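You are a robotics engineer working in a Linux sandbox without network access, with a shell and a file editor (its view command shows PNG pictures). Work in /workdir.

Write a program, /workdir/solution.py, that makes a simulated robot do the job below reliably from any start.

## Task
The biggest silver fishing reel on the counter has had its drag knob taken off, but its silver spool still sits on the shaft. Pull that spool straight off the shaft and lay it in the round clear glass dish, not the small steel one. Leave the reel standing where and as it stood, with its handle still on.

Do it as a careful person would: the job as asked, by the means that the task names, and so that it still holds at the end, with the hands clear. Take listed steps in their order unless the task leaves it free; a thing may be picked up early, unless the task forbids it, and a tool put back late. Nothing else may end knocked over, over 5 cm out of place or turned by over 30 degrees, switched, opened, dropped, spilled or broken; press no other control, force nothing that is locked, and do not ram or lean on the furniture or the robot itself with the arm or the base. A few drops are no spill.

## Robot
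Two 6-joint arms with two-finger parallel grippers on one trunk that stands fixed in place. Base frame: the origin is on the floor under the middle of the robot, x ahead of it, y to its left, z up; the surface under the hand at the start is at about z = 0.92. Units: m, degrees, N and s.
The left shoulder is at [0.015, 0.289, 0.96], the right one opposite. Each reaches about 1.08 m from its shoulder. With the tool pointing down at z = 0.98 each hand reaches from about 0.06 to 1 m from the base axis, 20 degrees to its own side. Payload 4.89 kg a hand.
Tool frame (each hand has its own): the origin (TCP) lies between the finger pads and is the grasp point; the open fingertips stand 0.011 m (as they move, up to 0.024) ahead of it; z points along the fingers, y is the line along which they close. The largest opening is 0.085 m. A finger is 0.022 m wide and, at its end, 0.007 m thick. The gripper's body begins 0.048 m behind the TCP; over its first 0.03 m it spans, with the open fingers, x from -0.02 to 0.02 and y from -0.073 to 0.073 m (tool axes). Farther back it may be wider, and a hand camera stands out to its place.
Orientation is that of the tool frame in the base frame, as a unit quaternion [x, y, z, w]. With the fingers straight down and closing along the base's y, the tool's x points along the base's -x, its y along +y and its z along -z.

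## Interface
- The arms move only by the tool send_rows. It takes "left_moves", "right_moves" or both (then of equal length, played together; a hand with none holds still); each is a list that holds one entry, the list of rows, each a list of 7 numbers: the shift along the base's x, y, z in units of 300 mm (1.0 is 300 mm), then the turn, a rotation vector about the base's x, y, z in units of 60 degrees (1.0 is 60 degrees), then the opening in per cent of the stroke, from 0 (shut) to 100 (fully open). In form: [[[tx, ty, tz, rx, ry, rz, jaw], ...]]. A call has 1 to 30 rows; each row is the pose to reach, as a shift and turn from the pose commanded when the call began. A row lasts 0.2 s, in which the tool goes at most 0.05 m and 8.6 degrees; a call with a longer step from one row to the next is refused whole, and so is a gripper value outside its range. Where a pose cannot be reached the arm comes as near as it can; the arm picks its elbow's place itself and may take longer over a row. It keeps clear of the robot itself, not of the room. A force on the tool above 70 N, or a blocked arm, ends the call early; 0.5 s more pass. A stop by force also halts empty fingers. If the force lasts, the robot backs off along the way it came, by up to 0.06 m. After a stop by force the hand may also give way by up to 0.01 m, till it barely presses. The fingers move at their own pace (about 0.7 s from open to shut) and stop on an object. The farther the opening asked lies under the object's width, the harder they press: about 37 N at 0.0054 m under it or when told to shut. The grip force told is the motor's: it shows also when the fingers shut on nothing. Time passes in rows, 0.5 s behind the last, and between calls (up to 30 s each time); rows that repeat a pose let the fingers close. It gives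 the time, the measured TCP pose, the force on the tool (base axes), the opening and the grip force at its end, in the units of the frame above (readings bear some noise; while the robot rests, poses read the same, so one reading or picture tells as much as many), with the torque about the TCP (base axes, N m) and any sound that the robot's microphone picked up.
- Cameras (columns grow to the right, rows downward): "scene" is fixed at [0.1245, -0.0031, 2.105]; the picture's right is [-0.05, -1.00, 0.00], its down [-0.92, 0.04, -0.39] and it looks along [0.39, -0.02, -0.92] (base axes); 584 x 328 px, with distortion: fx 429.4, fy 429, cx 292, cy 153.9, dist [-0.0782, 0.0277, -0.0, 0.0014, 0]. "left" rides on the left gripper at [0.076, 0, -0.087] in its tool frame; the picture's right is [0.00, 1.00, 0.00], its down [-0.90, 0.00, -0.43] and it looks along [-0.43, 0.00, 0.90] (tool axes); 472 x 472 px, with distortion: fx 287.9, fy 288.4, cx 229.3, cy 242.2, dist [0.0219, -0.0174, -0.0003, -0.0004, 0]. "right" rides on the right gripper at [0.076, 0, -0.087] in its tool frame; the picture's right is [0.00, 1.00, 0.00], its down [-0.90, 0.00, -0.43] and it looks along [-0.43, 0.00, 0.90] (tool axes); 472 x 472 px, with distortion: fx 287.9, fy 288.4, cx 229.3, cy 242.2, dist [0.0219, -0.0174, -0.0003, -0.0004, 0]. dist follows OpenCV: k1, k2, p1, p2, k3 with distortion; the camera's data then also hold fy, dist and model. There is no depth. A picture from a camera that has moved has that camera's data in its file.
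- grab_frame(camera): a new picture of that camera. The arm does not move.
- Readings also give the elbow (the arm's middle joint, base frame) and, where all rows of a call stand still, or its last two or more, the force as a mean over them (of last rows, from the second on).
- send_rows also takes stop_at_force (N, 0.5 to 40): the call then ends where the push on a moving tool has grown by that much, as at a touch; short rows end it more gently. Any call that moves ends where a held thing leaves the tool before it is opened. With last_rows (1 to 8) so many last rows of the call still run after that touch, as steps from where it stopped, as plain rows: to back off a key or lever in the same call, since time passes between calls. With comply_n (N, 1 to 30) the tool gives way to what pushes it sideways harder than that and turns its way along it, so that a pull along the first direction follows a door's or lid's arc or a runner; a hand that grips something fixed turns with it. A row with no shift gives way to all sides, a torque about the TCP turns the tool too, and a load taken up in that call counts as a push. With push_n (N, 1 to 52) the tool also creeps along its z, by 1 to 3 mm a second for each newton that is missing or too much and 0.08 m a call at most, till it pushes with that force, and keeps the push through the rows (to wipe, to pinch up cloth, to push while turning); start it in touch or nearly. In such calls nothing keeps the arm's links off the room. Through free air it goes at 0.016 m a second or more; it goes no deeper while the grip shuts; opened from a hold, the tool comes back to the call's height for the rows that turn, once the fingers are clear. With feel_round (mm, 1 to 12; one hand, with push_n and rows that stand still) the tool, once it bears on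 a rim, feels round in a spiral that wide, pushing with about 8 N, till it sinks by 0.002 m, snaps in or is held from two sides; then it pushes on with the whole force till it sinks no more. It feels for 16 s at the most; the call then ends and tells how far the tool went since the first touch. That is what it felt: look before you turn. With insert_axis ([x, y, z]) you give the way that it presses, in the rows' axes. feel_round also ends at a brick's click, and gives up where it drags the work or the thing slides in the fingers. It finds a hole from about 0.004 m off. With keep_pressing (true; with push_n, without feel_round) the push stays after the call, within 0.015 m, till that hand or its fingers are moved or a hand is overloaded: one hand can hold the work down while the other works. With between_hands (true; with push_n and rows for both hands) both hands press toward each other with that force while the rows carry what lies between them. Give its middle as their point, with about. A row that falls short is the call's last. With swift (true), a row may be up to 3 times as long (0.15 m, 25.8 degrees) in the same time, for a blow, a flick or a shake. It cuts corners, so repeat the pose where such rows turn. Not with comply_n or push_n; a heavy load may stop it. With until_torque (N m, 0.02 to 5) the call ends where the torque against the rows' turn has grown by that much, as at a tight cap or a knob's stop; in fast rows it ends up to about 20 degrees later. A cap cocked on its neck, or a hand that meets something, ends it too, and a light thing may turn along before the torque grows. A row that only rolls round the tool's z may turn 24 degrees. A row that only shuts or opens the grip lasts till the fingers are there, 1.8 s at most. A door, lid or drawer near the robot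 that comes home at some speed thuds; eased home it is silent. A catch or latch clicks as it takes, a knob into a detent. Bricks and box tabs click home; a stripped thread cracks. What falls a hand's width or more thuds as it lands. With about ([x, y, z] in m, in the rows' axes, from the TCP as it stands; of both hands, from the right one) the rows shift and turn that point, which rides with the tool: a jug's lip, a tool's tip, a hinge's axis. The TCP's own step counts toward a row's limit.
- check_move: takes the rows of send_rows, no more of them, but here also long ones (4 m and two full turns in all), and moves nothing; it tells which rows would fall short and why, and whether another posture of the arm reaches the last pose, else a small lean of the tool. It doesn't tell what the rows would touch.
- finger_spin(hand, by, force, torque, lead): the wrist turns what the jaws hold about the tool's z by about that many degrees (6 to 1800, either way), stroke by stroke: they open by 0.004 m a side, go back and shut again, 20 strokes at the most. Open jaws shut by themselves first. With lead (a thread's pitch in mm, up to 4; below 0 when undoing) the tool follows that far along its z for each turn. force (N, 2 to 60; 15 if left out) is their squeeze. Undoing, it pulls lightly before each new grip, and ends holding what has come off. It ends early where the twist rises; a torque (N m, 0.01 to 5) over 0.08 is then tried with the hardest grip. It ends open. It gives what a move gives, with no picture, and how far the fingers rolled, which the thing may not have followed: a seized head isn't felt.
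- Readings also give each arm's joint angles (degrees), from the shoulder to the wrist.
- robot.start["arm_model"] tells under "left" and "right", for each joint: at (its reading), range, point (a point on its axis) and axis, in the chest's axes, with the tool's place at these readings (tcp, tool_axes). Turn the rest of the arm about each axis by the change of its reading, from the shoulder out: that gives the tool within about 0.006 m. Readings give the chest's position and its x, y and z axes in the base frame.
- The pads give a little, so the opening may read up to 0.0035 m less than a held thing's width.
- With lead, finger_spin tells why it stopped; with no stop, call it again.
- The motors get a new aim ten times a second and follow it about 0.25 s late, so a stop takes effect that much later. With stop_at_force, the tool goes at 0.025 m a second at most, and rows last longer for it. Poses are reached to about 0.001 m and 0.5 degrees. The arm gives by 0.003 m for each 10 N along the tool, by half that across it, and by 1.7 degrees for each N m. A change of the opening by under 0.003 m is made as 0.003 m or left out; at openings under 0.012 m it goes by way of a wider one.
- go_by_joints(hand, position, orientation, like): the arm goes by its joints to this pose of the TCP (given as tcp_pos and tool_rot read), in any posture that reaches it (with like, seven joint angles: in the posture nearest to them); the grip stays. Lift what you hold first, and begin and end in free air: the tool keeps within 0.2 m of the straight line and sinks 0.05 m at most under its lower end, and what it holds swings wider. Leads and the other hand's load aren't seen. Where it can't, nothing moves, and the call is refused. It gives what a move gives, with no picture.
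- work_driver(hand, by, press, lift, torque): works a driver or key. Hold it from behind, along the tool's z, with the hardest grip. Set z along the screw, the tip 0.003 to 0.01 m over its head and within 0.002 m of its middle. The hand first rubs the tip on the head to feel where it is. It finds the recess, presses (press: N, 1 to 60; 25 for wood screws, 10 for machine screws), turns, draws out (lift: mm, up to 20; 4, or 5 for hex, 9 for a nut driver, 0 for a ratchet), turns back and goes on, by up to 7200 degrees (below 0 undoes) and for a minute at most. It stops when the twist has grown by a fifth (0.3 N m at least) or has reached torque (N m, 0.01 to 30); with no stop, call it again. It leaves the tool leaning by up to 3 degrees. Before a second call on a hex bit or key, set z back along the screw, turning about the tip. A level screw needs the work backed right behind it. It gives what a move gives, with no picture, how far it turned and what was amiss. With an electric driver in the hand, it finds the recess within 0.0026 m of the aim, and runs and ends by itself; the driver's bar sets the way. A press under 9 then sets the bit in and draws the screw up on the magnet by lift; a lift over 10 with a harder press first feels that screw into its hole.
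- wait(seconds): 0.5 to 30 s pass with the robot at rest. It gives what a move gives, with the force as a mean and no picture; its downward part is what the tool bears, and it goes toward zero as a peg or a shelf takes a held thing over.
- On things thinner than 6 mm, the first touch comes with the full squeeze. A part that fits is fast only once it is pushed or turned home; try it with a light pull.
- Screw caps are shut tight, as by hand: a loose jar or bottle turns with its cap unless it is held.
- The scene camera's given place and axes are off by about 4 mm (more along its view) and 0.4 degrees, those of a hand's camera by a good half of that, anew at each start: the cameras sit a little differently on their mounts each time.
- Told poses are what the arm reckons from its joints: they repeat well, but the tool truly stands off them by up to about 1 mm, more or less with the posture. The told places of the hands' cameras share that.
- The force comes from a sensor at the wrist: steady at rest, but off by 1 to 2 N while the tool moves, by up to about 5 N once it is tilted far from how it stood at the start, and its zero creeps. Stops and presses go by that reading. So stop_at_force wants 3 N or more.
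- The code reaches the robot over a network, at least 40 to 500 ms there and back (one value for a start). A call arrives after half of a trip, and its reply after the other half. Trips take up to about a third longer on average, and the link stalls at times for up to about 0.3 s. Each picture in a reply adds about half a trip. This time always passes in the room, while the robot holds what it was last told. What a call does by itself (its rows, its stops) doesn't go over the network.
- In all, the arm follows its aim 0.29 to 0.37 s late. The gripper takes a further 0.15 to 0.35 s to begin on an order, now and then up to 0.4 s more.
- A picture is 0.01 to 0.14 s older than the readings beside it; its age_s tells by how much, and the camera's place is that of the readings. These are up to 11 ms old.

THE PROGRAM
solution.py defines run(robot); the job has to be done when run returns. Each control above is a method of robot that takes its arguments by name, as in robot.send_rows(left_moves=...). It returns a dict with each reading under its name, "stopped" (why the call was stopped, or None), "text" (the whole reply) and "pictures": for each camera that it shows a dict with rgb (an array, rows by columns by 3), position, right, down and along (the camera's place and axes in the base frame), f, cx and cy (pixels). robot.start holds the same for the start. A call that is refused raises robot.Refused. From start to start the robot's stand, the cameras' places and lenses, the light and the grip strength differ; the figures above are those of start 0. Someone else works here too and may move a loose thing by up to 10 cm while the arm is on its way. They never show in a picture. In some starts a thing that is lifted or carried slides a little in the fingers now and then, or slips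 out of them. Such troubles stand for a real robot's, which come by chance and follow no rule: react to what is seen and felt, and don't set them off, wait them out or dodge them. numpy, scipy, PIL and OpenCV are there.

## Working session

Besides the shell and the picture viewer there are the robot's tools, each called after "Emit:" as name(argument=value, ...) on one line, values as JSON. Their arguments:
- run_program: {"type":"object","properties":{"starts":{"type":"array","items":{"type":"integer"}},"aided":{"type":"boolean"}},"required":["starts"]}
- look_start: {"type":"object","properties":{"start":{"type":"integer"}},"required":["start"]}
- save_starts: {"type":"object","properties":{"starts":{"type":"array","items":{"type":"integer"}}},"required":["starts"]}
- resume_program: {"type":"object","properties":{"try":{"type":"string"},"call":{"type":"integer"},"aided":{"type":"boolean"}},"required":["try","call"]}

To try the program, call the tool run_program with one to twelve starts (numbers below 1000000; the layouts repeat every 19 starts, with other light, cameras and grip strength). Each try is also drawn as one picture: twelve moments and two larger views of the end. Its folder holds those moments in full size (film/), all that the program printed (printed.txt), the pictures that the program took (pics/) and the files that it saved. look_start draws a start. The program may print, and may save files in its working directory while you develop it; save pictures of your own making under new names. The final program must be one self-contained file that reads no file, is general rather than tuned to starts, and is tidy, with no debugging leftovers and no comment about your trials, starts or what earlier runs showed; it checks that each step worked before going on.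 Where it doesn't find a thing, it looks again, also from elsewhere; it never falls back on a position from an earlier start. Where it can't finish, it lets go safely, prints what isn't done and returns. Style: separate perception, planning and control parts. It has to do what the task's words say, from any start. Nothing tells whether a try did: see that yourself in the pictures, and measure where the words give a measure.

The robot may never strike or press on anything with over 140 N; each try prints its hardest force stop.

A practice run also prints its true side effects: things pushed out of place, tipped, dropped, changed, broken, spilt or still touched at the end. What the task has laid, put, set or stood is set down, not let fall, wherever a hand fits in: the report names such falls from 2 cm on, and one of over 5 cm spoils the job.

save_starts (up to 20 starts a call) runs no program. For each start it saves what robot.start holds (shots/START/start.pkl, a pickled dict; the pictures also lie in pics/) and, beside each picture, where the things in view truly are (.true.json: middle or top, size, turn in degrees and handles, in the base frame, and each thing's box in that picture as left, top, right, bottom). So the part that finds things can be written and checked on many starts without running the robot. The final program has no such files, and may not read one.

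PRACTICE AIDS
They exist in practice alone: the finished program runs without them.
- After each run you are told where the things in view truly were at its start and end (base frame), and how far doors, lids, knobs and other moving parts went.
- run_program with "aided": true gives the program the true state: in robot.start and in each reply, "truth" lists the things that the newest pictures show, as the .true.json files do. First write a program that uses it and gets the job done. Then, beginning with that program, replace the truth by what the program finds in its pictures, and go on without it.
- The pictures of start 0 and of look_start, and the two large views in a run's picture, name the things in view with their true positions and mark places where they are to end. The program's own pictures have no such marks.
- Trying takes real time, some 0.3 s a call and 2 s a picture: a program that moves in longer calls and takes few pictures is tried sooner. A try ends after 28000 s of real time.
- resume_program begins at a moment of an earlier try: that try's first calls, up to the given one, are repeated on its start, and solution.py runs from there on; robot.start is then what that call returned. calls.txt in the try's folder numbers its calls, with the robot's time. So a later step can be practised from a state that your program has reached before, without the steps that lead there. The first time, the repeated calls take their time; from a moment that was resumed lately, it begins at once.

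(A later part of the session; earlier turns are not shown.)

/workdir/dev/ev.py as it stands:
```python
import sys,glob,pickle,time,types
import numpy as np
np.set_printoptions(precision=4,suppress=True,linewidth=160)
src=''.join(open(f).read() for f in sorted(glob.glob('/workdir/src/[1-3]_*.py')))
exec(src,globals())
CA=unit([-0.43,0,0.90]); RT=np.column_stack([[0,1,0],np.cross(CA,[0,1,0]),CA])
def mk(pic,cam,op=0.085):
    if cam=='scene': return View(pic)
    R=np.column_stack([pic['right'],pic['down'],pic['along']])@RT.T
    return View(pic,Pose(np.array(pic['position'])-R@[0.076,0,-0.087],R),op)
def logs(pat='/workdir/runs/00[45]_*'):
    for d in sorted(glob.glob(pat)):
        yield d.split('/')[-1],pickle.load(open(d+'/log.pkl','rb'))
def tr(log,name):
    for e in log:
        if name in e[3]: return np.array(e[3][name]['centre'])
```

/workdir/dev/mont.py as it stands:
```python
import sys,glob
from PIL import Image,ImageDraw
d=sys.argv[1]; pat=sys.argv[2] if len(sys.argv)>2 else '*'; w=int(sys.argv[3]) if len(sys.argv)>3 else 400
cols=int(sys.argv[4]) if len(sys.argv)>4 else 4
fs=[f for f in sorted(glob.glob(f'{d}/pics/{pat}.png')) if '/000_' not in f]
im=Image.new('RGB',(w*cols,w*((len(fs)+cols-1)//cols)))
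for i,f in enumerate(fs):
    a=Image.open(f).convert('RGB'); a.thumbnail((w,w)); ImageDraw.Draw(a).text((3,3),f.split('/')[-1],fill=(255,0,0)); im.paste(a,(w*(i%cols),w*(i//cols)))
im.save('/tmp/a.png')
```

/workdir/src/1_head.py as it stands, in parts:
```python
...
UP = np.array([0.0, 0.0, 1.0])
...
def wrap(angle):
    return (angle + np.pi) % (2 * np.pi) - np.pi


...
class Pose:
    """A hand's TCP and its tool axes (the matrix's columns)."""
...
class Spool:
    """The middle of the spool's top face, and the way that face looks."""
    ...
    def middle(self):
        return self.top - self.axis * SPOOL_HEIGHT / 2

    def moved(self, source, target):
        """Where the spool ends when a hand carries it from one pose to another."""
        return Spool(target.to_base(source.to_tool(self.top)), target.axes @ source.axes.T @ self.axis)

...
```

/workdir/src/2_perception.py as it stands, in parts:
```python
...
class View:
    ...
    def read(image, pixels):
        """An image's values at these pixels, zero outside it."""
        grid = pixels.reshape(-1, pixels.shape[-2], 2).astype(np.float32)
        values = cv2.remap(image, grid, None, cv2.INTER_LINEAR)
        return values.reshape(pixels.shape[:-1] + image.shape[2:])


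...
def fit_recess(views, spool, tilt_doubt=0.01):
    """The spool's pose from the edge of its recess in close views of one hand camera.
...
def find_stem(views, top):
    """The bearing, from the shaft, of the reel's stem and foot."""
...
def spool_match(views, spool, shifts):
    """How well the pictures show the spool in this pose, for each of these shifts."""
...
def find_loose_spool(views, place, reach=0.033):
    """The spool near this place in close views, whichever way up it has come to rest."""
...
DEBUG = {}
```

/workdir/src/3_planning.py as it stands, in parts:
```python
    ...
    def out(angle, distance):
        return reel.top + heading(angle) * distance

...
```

```bash
cd /workdir && cat dev/aided1.py; cat dev/lib.py | head -80; cat dev/t3.py; cat dev/t4.py; ls runs; nproc
```

```text
import numpy as np, pickle, json
from scipy.spatial.transform import Rotation as Rot
def unit(v):
    v=np.asarray(v,float); return v/np.linalg.norm(v)
def frame(z,y):
    z=unit(z); y=np.asarray(y,float); y=unit(y-z*(y@z)); return np.column_stack([np.cross(y,z),y,z])
class Arm:
    def __init__(s,robot,side):
        s.robot=robot; s.side=side; s.last=robot.start
        s.p=np.array(robot.start[side+'_tcp_pos']); s.R=Rot.from_quat(robot.start[side+'_tool_rot']).as_matrix(); s.jaw=min(100,robot.start[side+'_opening']/0.085*100)
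    def rows(s,p,R,jaw,step=0.04,turn=7.5,hold=0):
        d=p-s.p; rv=Rot.from_matrix(R@s.R.T).as_rotvec(degrees=True)
        n=max(1,int(np.ceil(max(np.linalg.norm(d)/step,np.linalg.norm(rv)/turn))))
        return n,d,rv
    def move(s,p=None,R=None,jaw=None,step=0.04,turn=7.5,hold=0,**kw):
        p=s.p if p is None else np.array(p,float); R=s.R if R is None else R; jaw=s.jaw if jaw is None else jaw
        n,d,rv=s.rows(p,R,jaw,step,turn)
        done=0
        while done<n:
            k=min(30-hold,n-done)
            rows=[[*(d*(i+1)/n/0.3),*(rv*(i+1)/n/60),jaw] for i in range(k)]
            done+=k
            if done==n: rows+= [rows[-1]]*hold
            r=s.robot.send_rows(**{s.side+'_moves':[[list(map(float,x)) for x in rows]]},**kw)
            s.last=r
            if r['stopped']:
                pass
                s.p=np.array(r[s.side+'_tcp_pos']); s.R=Rot.from_quat(r[s.side+'_tool_rot']).as_matrix(); s.jaw=jaw
                return r
        s.p,s.R,s.jaw=p,R,jaw
        e=np.array(r[s.side+'_tcp_pos'])-p
        if np.linalg.norm(e)>0.003:
            print('short',s.side,e,[l for l in r['text'].split('\n') if not l.startswith(('left_','right_','chest'))])
            s.p=np.array(r[s.side+'_tcp_pos']); s.R=Rot.from_quat(r[s.side+'_tool_rot']).as_matrix()
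        return r
CAMP=np.array([0.076,0,-0.087]); CAMA=unit([-0.43,0,0.90])
def look(target,along,right,dist):
    along=unit(along); right=unit(np.asarray(right,float)-along*(np.asarray(right,float)@along))
    Rc=np.column_stack([right,np.cross(along,right),along])
    Rt=np.column_stack([[0,1,0],np.cross(CAMA,[0,1,0]),CAMA])
    R=Rc@Rt.T
    return np.asarray(target)-along*dist-R@CAMP,R

np.set_printoptions(precision=4,suppress=True)
def truth(r): return {t['name']:t for t in r['truth']}
def rep(tag,r,side='right'):
    print(tag,round(r['time'],1),r[side+'_tcp_pos'][2],'F',r[side+'_ft_force'][2],'op',r[side+'_opening'],r[side+'_finger_force'],[l[:60] for l in r['text'].split('\n') if not l.startswith(('left','right','chest','time'))],end=' | ')
def show(robot,cam,names=('big reel','big reel spool')):
    g=robot.grab_frame(camera=cam); T=truth(g)
    print('   truth',[(n,T[n]['centre'],T[n].get('yaw'),T[n].get('tilt')) for n in names if n in T]); return g
def down(deg): return frame([0,0,-1],[np.cos(np.radians(deg)),np.sin(np.radians(deg)),0])
def run(robot):
    K=dict(truth(robot.start)); log=[]
    def shot(cam,tag):
        g=robot.grab_frame(camera=cam); T=truth(g)
        for n in ('big reel','big reel spool','glass parts dish'):
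            if n in T and n in K and np.linalg.norm(np.subtract(T[n]['centre'],K[n]['centre']))>0.0015 and not (n=='big reel spool' and tag[0]=='c'): print('  MOVED',tag,n,K[n]['centre'],T[n]['centre'],T[n].get('yaw'),T[n].get('tilt'))
        K.update(T); log.append((tag,cam,g['pictures'][cam],T)); pickle.dump(log,open('log.pkl','wb'))
    S=lambda: np.array(K['big reel spool']['centre'])
    D=lambda: np.array(K['glass parts dish']['centre'])
    A=Arm(robot,'left'); W=Arm(robot,'right')
    W.move(*look([0.66,-0.02,0.95],[0.25,0.6,-0.75],[-0.9,0.4,0],0.56)); shot('right','watch')
    A.move([0.56,0.03,1.27],down(90)); shot('left','survey'); shot('scene','survey')
    for yaw in (30,120):
        s=S(); A.move([s[0],s[1],1.125],down(yaw),hold=1); shot('left','near')
    s=S(); A.move([s[0],s[1],1.09],jaw=77,hold=2); shot('left','hover')
    s=S(); r=A.move([s[0],s[1],1.044],step=0.005,stop_at_force=3,hold=2); rep('down',r,'left'); shot('left','down')
    r=A.move(jaw=0,hold=2); rep('shut',r,'left'); shot('left','shut')
    r=A.move(A.p+[0,0,0.005],step=0.002,hold=3); rep('up',r,'left'); shot('left','c up')
    r=A.move(A.p+[0,0,0.08],step=0.008,hold=3); rep('up',r,'left'); shot('left','c up'); shot('right','c up')
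    d=D(); r=A.move([d[0],d[1],A.p[2]],hold=2); rep('over',r,'left'); shot('left','c over'); shot('right','c over')
    d=D(); r=A.move([d[0],d[1],0.995],step=0.025,hold=2); shot('left','c low'); shot('right','c low')
    d=D(); r=A.move([d[0],d[1],0.995],step=0.025,hold=2)
    r=A.move([d[0],d[1],0.95],step=0.004,stop_at_force=3); rep('set',r,'left')
    A.move(jaw=90,hold=3); A.move(A.p+[0,0,0.1]); shot('left','c end'); shot('right','c end'); shot('scene','c end')
    print(K['big reel spool'].get('tilt'))
import numpy as np, pickle, json
from scipy.spatial.transform import Rotation as Rot
def unit(v):
    v=np.asarray(v,float); return v/np.linalg.norm(v)
def frame(z,y):
    z=unit(z); y=np.asarray(y,float); y=unit(y-z*(y@z)); return np.column_stack([np.cross(y,z),y,z])
class Arm:
    def __init__(s,robot,side):
        s.robot=robot; s.side=side; s.last=robot.start
        s.p=np.array(robot.start[side+'_tcp_pos']); s.R=Rot.from_quat(robot.start[side+'_tool_rot']).as_matrix(); s.jaw=min(100,robot.start[side+'_opening']/0.085*100)
    def rows(s,p,R,jaw,step=0.04,turn=7.5,hold=0):
        d=p-s.p; rv=Rot.from_matrix(R@s.R.T).as_rotvec(degrees=True)
        n=max(1,int(np.ceil(max(np.linalg.norm(d)/step,np.linalg.norm(rv)/turn))))
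        return n,d,rv
    def move(s,p=None,R=None,jaw=None,step=0.04,turn=7.5,hold=0,**kw):
        p=s.p if p is None else np.array(p,float); R=s.R if R is None else R; jaw=s.jaw if jaw is None else jaw
        n,d,rv=s.rows(p,R,jaw,step,turn)
        done=0
        while done<n:
            k=min(30-hold,n-done)
            rows=[[*(d*(i+1)/n/0.3),*(rv*(i+1)/n/60),jaw] for i in range(k)]
            done+=k
            if done==n: rows+= [rows[-1]]*hold
            r=s.robot.send_rows(**{s.side+'_moves':[[list(map(float,x)) for x in rows]]},**kw)
            s.last=r
            if r['stopped']:
                pass
                s.p=np.array(r[s.side+'_tcp_pos']); s.R=Rot.from_quat(r[s.side+'_tool_rot']).as_matrix(); s.jaw=jaw
                return r
        s.p,s.R,s.jaw=p,R,jaw
        e=np.array(r[s.side+'_tcp_pos'])-p
        if np.linalg.norm(e)>0.003:
            print('short',s.side,e,[l for l in r['text'].split('\n') if not l.startswith(('left_','right_','chest'))])
            s.p=np.array(r[s.side+'_tcp_pos']); s.R=Rot.from_quat(r[s.side+'_tool_rot']).as_matrix()
        return r
CAMP=np.array([0.076,0,-0.087]); CAMA=unit([-0.43,0,0.90])
def look(target,along,right,dist):
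    along=unit(along); right=unit(np.asarray(right,float)-along*(np.asarray(right,float)@along))
    Rc=np.column_stack([right,np.cross(along,right),along])
    Rt=np.column_stack([[0,1,0],np.cross(CAMA,[0,1,0]),CAMA])
    R=Rc@Rt.T
    return np.asarray(target)-along*dist-R@CAMP,R

np.set_printoptions(precision=4,suppress=True)
def truth(r): return {t['name']:t for t in r['truth']}
def rep(tag,r,side='right'):
    print(tag,round(r['time'],1),r[side+'_tcp_pos'][2],'F',r[side+'_ft_force'][2],'op',r[side+'_opening'],r[side+'_finger_force'],[l[:60] for l in r['text'].split('\n') if not l.startswith(('left','right','chest','time'))],end=' | ')
def show(robot,cam,names=('big reel','big reel spool')):
    g=robot.grab_frame(camera=cam); T=truth(g)
    print('   truth',[(n,T[n]['centre'],T[n].get('yaw'),T[n].get('tilt')) for n in names if n in T]); return g
def down(deg): return frame([0,0,-1],[np.cos(np.radians(deg)),np.sin(np.radians(deg)),0])
exec(open('/workdir/dev/ev.py').read())
data=[]
for name,log in logs():
    S=tr(log,'big reel spool'); S[2]=1.056
    V=[mk(e[2],e[1],{'hover':0.065,'down':0.065,'shut':0.057}.get(e[0],0.085)) for e in log[:8]]
    data.append((name,S,V))
def ev(sel,show=False):
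    E=[];c=0
    for name,S,V in data:
        f=fit_recess([V[i] for i in sel],Spool(S+[0.002,-0.001,0.003],UP))
        if f is None: print('fail',name); continue
        E.append((f.top-S)*1e3); c+=DEBUG['miss'][2]
        if show: print(name,np.round(E[-1],1),'%.2f'%DEBUG['miss'][0],np.round(DEBUG['miss'][1][5:8]*1e3,1))
    return np.mean(E,0).round(2),np.std(E,0).round(2),round(c)
if __name__=='__main__':
  for d in (0.005,0.0065,0.008,0.0095):
    for r1,r2 in ((0.0190,0.0185),(0.0190,0.019),(0.0186,0.0186),(0.0194,0.019),(0.0186,0.0182)):
        RECESS[:]=[(0.001,r1),(d,r2)]
        print(d,r1,r2,*ev([3,4,5,6]))
__name__='x'
exec(open('/workdir/dev/t3.py').read())
from scipy.optimize import minimize
data_all=data; data=data_all[::2]
def f(p):
    RECESS[:]=[(p[0]*1e-3,p[1]*1e-3),(p[2]*1e-3,p[3]*1e-3)]
    m,s,c=ev([3,4,5,6]); return c
r=minimize(lambda p:f([1,*p]),[19.5,4.5,19.2],method='Nelder-Mead',options=dict(maxfev=45,initial_simplex=[[19.5,4.5,19.2],[19.9,4.5,19.2],[19.5,3.7,19.2],[19.5,4.5,19.6]]))
print(r.x,r.fun); f([1,*r.x]); data=data_all
print(ev([3,4,5,6],True)); print(ev([3,4,5]),ev([4]),ev([7]))
002_start0
003_start0
004_start0
004_start1
004_start2
004_start3
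004_start4
004_start5
005_start10
005_start11
005_start12
005_start13
005_start14
005_start15
005_start16
005_start17
005_start6
005_start7
005_start8
005_start9
006_start0
007_start3
008_start1
2
```

View /workdir/start0/pics/000_scene.png

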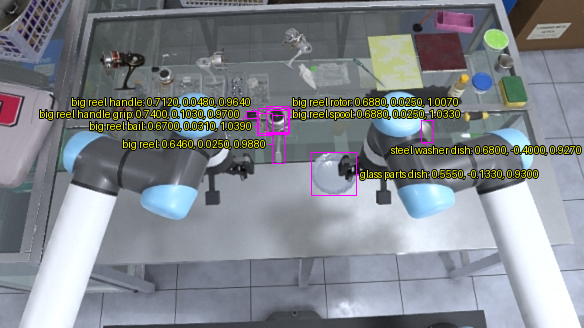

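```bash
cd /workdir && ls runs/004_start2/pics | grep png; python3 dev/mont.py runs/004_start2 '*left' 390 4
```

```text
000_left.png
000_right.png
000_scene.png
002_right.png
005_left.png
006_scene.png
008_left.png
011_left.png
013_left.png
016_left.png
018_left.png
020_left.png
023_left.png
024_right.png
027_left.png
028_right.png
030_left.png
031_right.png
038_left.png
039_right.png
040_scene.png
```

View /tmp/a.png

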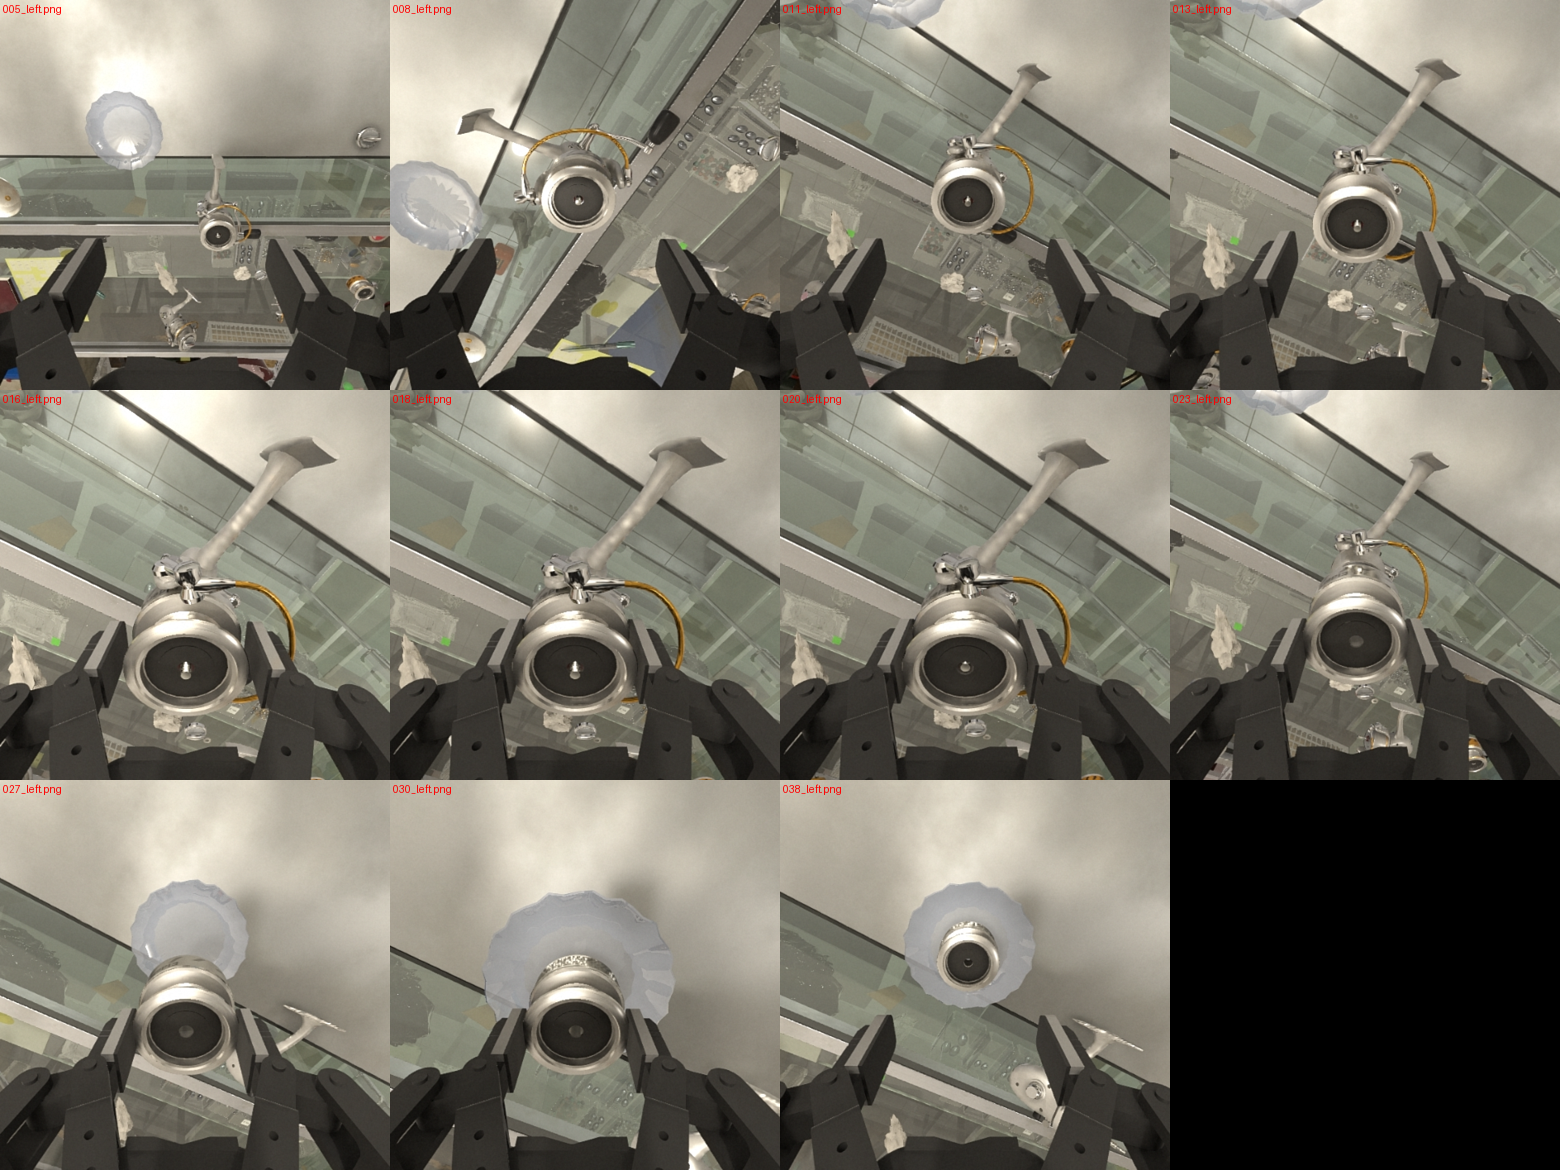

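```bash
cd /workdir && cat dev/t2.py; cat > dev/t5.py <<'EOF'
exec(open('/workdir/dev/ev.py').read())
def hand_of(pic):
    R=np.column_stack([pic['right'],pic['down'],pic['along']])@RT.T
    return Pose(np.array(pic['position'])-R@[0.076,0,-0.087],R)
for name,log in logs():
    S=tr(log,'big reel spool'); S[2]=1.056
    h0=hand_of(log[7][2]); out=[]
    for i in (7,8,9,11,13):
        e=log[i]; assert e[1]=='left'
        h=hand_of(e[2]); v=mk(e[2],'left',0.057)
        exp=Spool(S,UP).moved(h0,h)
        slides=np.arange(-0.004,0.036,0.001)
        sc=spool_match([v],exp,-slides[:,None]*UP)
        T=e[3].get('big reel spool')
        ts=(exp.middle[2]-T['centre'][2])*1e3 if T else np.nan
        g=Spool(exp.top-slides[sc.argmax()]*UP,UP)
        f=fit_recess([v],g,0.05)
        out.append('%4.1f|%2.0f(%.2f) %s'%(ts,slides[sc.argmax()]*1e3,sc.max(),'None' if f is None else '%4.1f/%.0f'%((exp.top[2]-f.top[2])*1e3,np.degrees(np.arccos(f.axis[2])))))
    print(name[4:].ljust(8),'   '.join(out))
EOF
python3 dev/t5.py
```

```text
exec(open('/workdir/dev/ev.py').read())
tiles=[]
for name,log in list(logs())[:12]:
    S=tr(log,'big reel spool'); S[2]=1.056
    row=[]
    for i in (3,4,6):
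        e=log[i]; v=mk(e[2],e[1],{'hover':0.065,'down':0.065,'shut':0.057}.get(e[0],0.085))
        r=unit(v.axes[:,0]); d=np.cross(r,UP); d*=np.sign(d@v.axes[:,1])
        a=np.linspace(-.036,.036,240); g=S+a[None,:,None]*r+a[:,None,None]*d
        t=v.read(np.array(e[2]['rgb']),v.project(g)).copy()
        t[v.read(v.clear,v.project(g))<.5,0]=120
        for rad in (0.0188,0.0276):
            for k in range(24): cv2.circle(t,(int(120+rad/.0003*np.cos(k*np.pi/12)),int(120+rad/.0003*np.sin(k*np.pi/12))),1,(255,0,0),-1)
        row.append(t)
    tiles.append(np.hstack(row))
cv2.imwrite('/tmp/a.png',np.hstack([np.vstack(tiles[:5]),np.vstack(tiles[6:11])])[...,::-1])
start0   -0.5|-1(0.43) -1.3/0   -0.9|-1(0.45) -1.3/0   -0.3|-1(0.48) -1.3/0   -0.7|-1(0.49) -1.4/1   -0.8|-1(0.48) -1.2/0
start1   -0.5|-1(0.42)  1.6/0   -0.6|-2(0.42)  1.6/0   -0.1|-1(0.44)  1.7/0   -0.8|-2(0.43)  1.6/0   -0.7|-1(0.43)  1.8/0
start2   -0.5| 1(0.39)  3.6/0    0.2| 1(0.37)  3.6/0   18.4|19(0.42) 22.6/0   19.2|22(0.41) 22.5/0   19.0|24(0.44) 22.5/0
start3   -0.5| 2(0.43) -0.6/1   -0.6| 2(0.44) -0.9/1   -0.5| 1(0.49) -0.6/1   -0.4| 1(0.50) -0.6/1   -0.7| 2(0.50) -0.6/0
start4   -0.5| 2(0.49)  1.1/0    0.3| 2(0.49)  1.1/0   -0.3| 2(0.53)  1.2/1   -0.1| 2(0.50)  1.2/1   -0.2| 2(0.55)  1.1/1
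start5   -0.5| 1(0.44)  2.8/0   -0.1| 1(0.45)  2.7/0   -0.2| 1(0.47)  2.6/0    1.8| 3(0.46)  5.5/0    2.0| 3(0.50)  5.5/0
start10  -0.5| 3(0.34) -0.3/0   -0.8| 3(0.34) -0.3/0   -0.1| 3(0.36) -0.4/0    0.3| 3(0.39) -0.4/0    0.1| 2(0.39) -0.4/0
start11  -0.5| 5(0.30)  1.9/0   -0.1| 5(0.32)  2.0/0   -0.1| 4(0.31)  2.0/0    4.4|11(0.36)  6.5/2    4.5|11(0.35)  6.0/1
start12  -0.5| 0(0.41) -0.4/0   -0.3| 0(0.41) -0.4/0   -0.5| 0(0.41) -0.5/0   168.4|16(0.03) None   33.8|17(0.04) None
start13  -0.5|-2(0.42) -0.8/0    0.1|-2(0.39) -0.9/0   83.5|10(-0.00) None   82.9| 8(-0.06) None   -50.0|14(0.02) None
start14  -0.5| 3(0.36) -2.5/0   -0.0| 3(0.36) -2.5/0   -0.4| 0(0.40) -2.6/0   -0.5| 0(0.40) -2.5/0    4.4| 8(0.41)  1.9/0
start15  -0.5|-3(0.45) -5.3/0   -1.0|-3(0.48) -5.3/0   -0.4|-3(0.51) -5.3/0   -0.0|-3(0.52) -5.4/0   -0.6|-3(0.54) -5.4/0
start16  -0.5|-3(0.44) -4.1/0   -0.8|-3(0.45) -4.0/0    0.0|-4(0.48) -4.3/0   -0.4|-4(0.49) -4.2/0   -0.0|-3(0.51) -4.1/0
start17  -0.5| 3(0.51)  1.1/0    0.1| 3(0.52)  1.0/0   -0.2| 3(0.57)  1.0/0    1.2| 4(0.60)  2.5/1    1.3| 5(0.58)  2.5/0
start6   -0.5|-2(0.48) -0.8/0    0.1|-2(0.47) -0.8/1   -0.6|-2(0.47) -0.6/0   -0.7|-2(0.47) -0.8/1   -0.1|-2(0.50) -0.6/1
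start7   -0.5| 0(0.38) -7.1/0    0.0| 0(0.38) -6.8/0   -0.9| 0(0.40) -6.9/0   -0.5| 0(0.39) -6.9/0   -0.8| 0(0.42) -6.9/0
start8   -0.5|-1(0.49) -2.4/0    0.2|-1(0.50) -2.4/0   -0.9|-1(0.54) -2.4/0   -0.6|-1(0.56) -2.4/0   -0.6|-1(0.57) -2.4/0
start9   -0.5|-4(0.47) -2.3/0   -0.7|-4(0.43) -2.3/0   -0.6|-4(0.46) -2.4/0   -0.2|-4(0.48) -2.3/0   -0.1|-4(0.50) -2.3/0
```

```bash
cd /workdir && cat > dev/t6.py <<'EOF'
exec(open('/workdir/dev/ev.py').read())
for name,log in logs():
    S=tr(log,'big reel spool'); S[2]=1.056
    V=[mk(e[2],e[1]) for e in log[3:5]]
    st=find_stem(V,S); sc=DEBUG['stem']; far=np.abs(wrap(np.radians(np.arange(0,360,.5))-np.pi))>0.2
    e=log[15]; assert e[0]=='c end' and e[1]=='left'
    v=mk(e[2],'left',0.0765); T=e[3].get('big reel spool')
    t=time.time(); f=find_loose_spool([v],np.array(T['centre'])+[0.012,-0.01,0]) if T else None; t=time.time()-t
    print(name[4:].ljust(8),'stem',None if st is None else round(np.degrees(st),1),'%.2f %.2f'%(sc.max(),sc[far].max()),'loose',T and T.get('tilt'),None if f is None else (np.round((f.middle-T['centre'])*1e3,1),f.axis.round(2)),[round(x[0],2) for x in DEBUG['loose']],round(t,1))
EOF
python3 dev/t6.py
```

```text
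start0   stem 178.5 0.50 0.11 loose 0 (array([-2.1,  1.4,  0.9]), array([ 0.02, -0.  ,  1.  ])) [np.float64(0.75), np.float64(0.53), np.float64(0.27), np.float64(0.22), np.float64(0.25)] 1.4
start1   stem 182.0 0.32 0.10 loose 0 (array([ 4.2,  0.7, -3. ]), array([ 0.  , -0.03,  1.  ])) [np.float64(0.7), np.float64(0.42), np.float64(0.25), np.float64(0.24), np.float64(0.23)] 1.3
start2   stem 181.5 0.41 0.13 loose 0 (array([ 3.1, -0.5, -3.5]), array([0.02, 0.  , 1.  ])) [np.float64(0.73), np.float64(0.49), np.float64(0.23), np.float64(0.25), np.float64(0.24)] 1.1
start3   stem 181.0 0.48 0.12 loose 0 (array([-1.1, -2. ,  0.4]), array([0.01, 0.02, 1.  ])) [np.float64(0.73), np.float64(0.46), np.float64(0.28), np.float64(0.24), np.float64(0.24)] 1.1
start4   stem 181.0 0.48 0.09 loose 0 (array([ 0.1, -2.3, -1.4]), array([0.01, 0.02, 1.  ])) [np.float64(0.71), np.float64(0.4), np.float64(0.24), np.float64(0.26), np.float64(0.24)] 1.1
start5   stem 179.0 0.37 0.09 loose 0 (array([ 1.6,  3.6, -3.7]), array([ 0.  , -0.02,  1.  ])) [np.float64(0.74), np.float64(0.57), np.float64(0.29), np.float64(0.24), np.float64(0.46)] 1.1
start10  stem 180.5 0.41 0.11 loose 0 (array([ 1.5, -3.4,  0.6]), array([0.01, 0.01, 1.  ])) [np.float64(0.73), np.float64(0.43), np.float64(0.23), np.float64(0.27), np.float64(0.32)] 1.1
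start11  stem 178.0 0.41 0.14 loose 0 (array([-2.3,  3.6, -1.3]), array([-0.  ,  0.01,  1.  ])) [np.float64(0.74), np.float64(0.51), np.float64(0.26), np.float64(0.23), np.float64(0.25)] 1.0
start12  stem 180.0 0.35 0.11 loose 92 (array([-0.5,  1.5,  3.4]), array([-0.87,  0.48, -0.04])) [np.float64(0.35), np.float64(0.29), np.float64(0.24), np.float64(0.35), np.float64(0.2)] 1.2
start13  stem 179.5 0.31 0.12 loose 0 None [np.float64(0.23), np.float64(0.15), np.float64(0.14), np.float64(0.21), np.float64(0.21)] 1.1
start14  stem 180.0 0.35 0.12 loose 0 (array([ 0.9, -0. ,  1.1]), array([-0.01, -0.06,  1.  ])) [np.float64(0.73), np.float64(0.53), np.float64(0.25), np.float64(0.27), np.float64(0.24)] 1.0
start15  stem 180.5 0.43 0.12 loose 0 (array([2.1, 2. , 1.3]), array([-0.07, -0.07,  1.  ])) [np.float64(0.74), np.float64(0.55), np.float64(0.24), np.float64(0.19), np.float64(0.23)] 1.1
start16  stem 180.5 0.47 0.10 loose 0 (array([2.2, 1.5, 1. ]), array([-0.01, -0.04,  1.  ])) [np.float64(0.69), np.float64(0.53), np.float64(0.25), np.float64(0.26), np.float64(0.24)] 1.4
start17  stem 181.0 0.37 0.09 loose 0 (array([-0.8, -0.1, -1.8]), array([0.01, 0.01, 1.  ])) [np.float64(0.72), np.float64(0.56), np.float64(0.26), np.float64(0.26), np.float64(0.25)] 1.0
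start6   stem 180.5 0.32 0.10 loose 0 (array([1.9, 1.2, 0.5]), array([0., 0., 1.])) [np.float64(0.77), np.float64(0.57), np.float64(0.26), np.float64(0.24), np.float64(0.25)] 1.9
start7   stem 181.5 0.35 0.11 loose 0 (array([ 0.4, -1.5, -5.7]), array([-0.  ,  0.03,  1.  ])) [np.float64(0.67), np.float64(0.45), np.float64(0.24), np.float64(0.25), np.float64(0.47)] 1.6
start8   stem 179.0 0.55 0.11 loose 0 (array([0.4, 2.6, 0.9]), array([-0.03, -0.09,  1.  ])) [np.float64(0.72), np.float64(0.56), np.float64(0.26), np.float64(0.24), np.float64(0.36)] 1.6
start9   stem 178.5 0.31 0.10 loose 0 (array([2.5, 1.5, 2.5]), array([-0.  ,  0.01,  1.  ])) [np.float64(0.73), np.float64(0.54), np.float64(0.26), np.float64(0.25), np.float64(0.25)] 1.6
```

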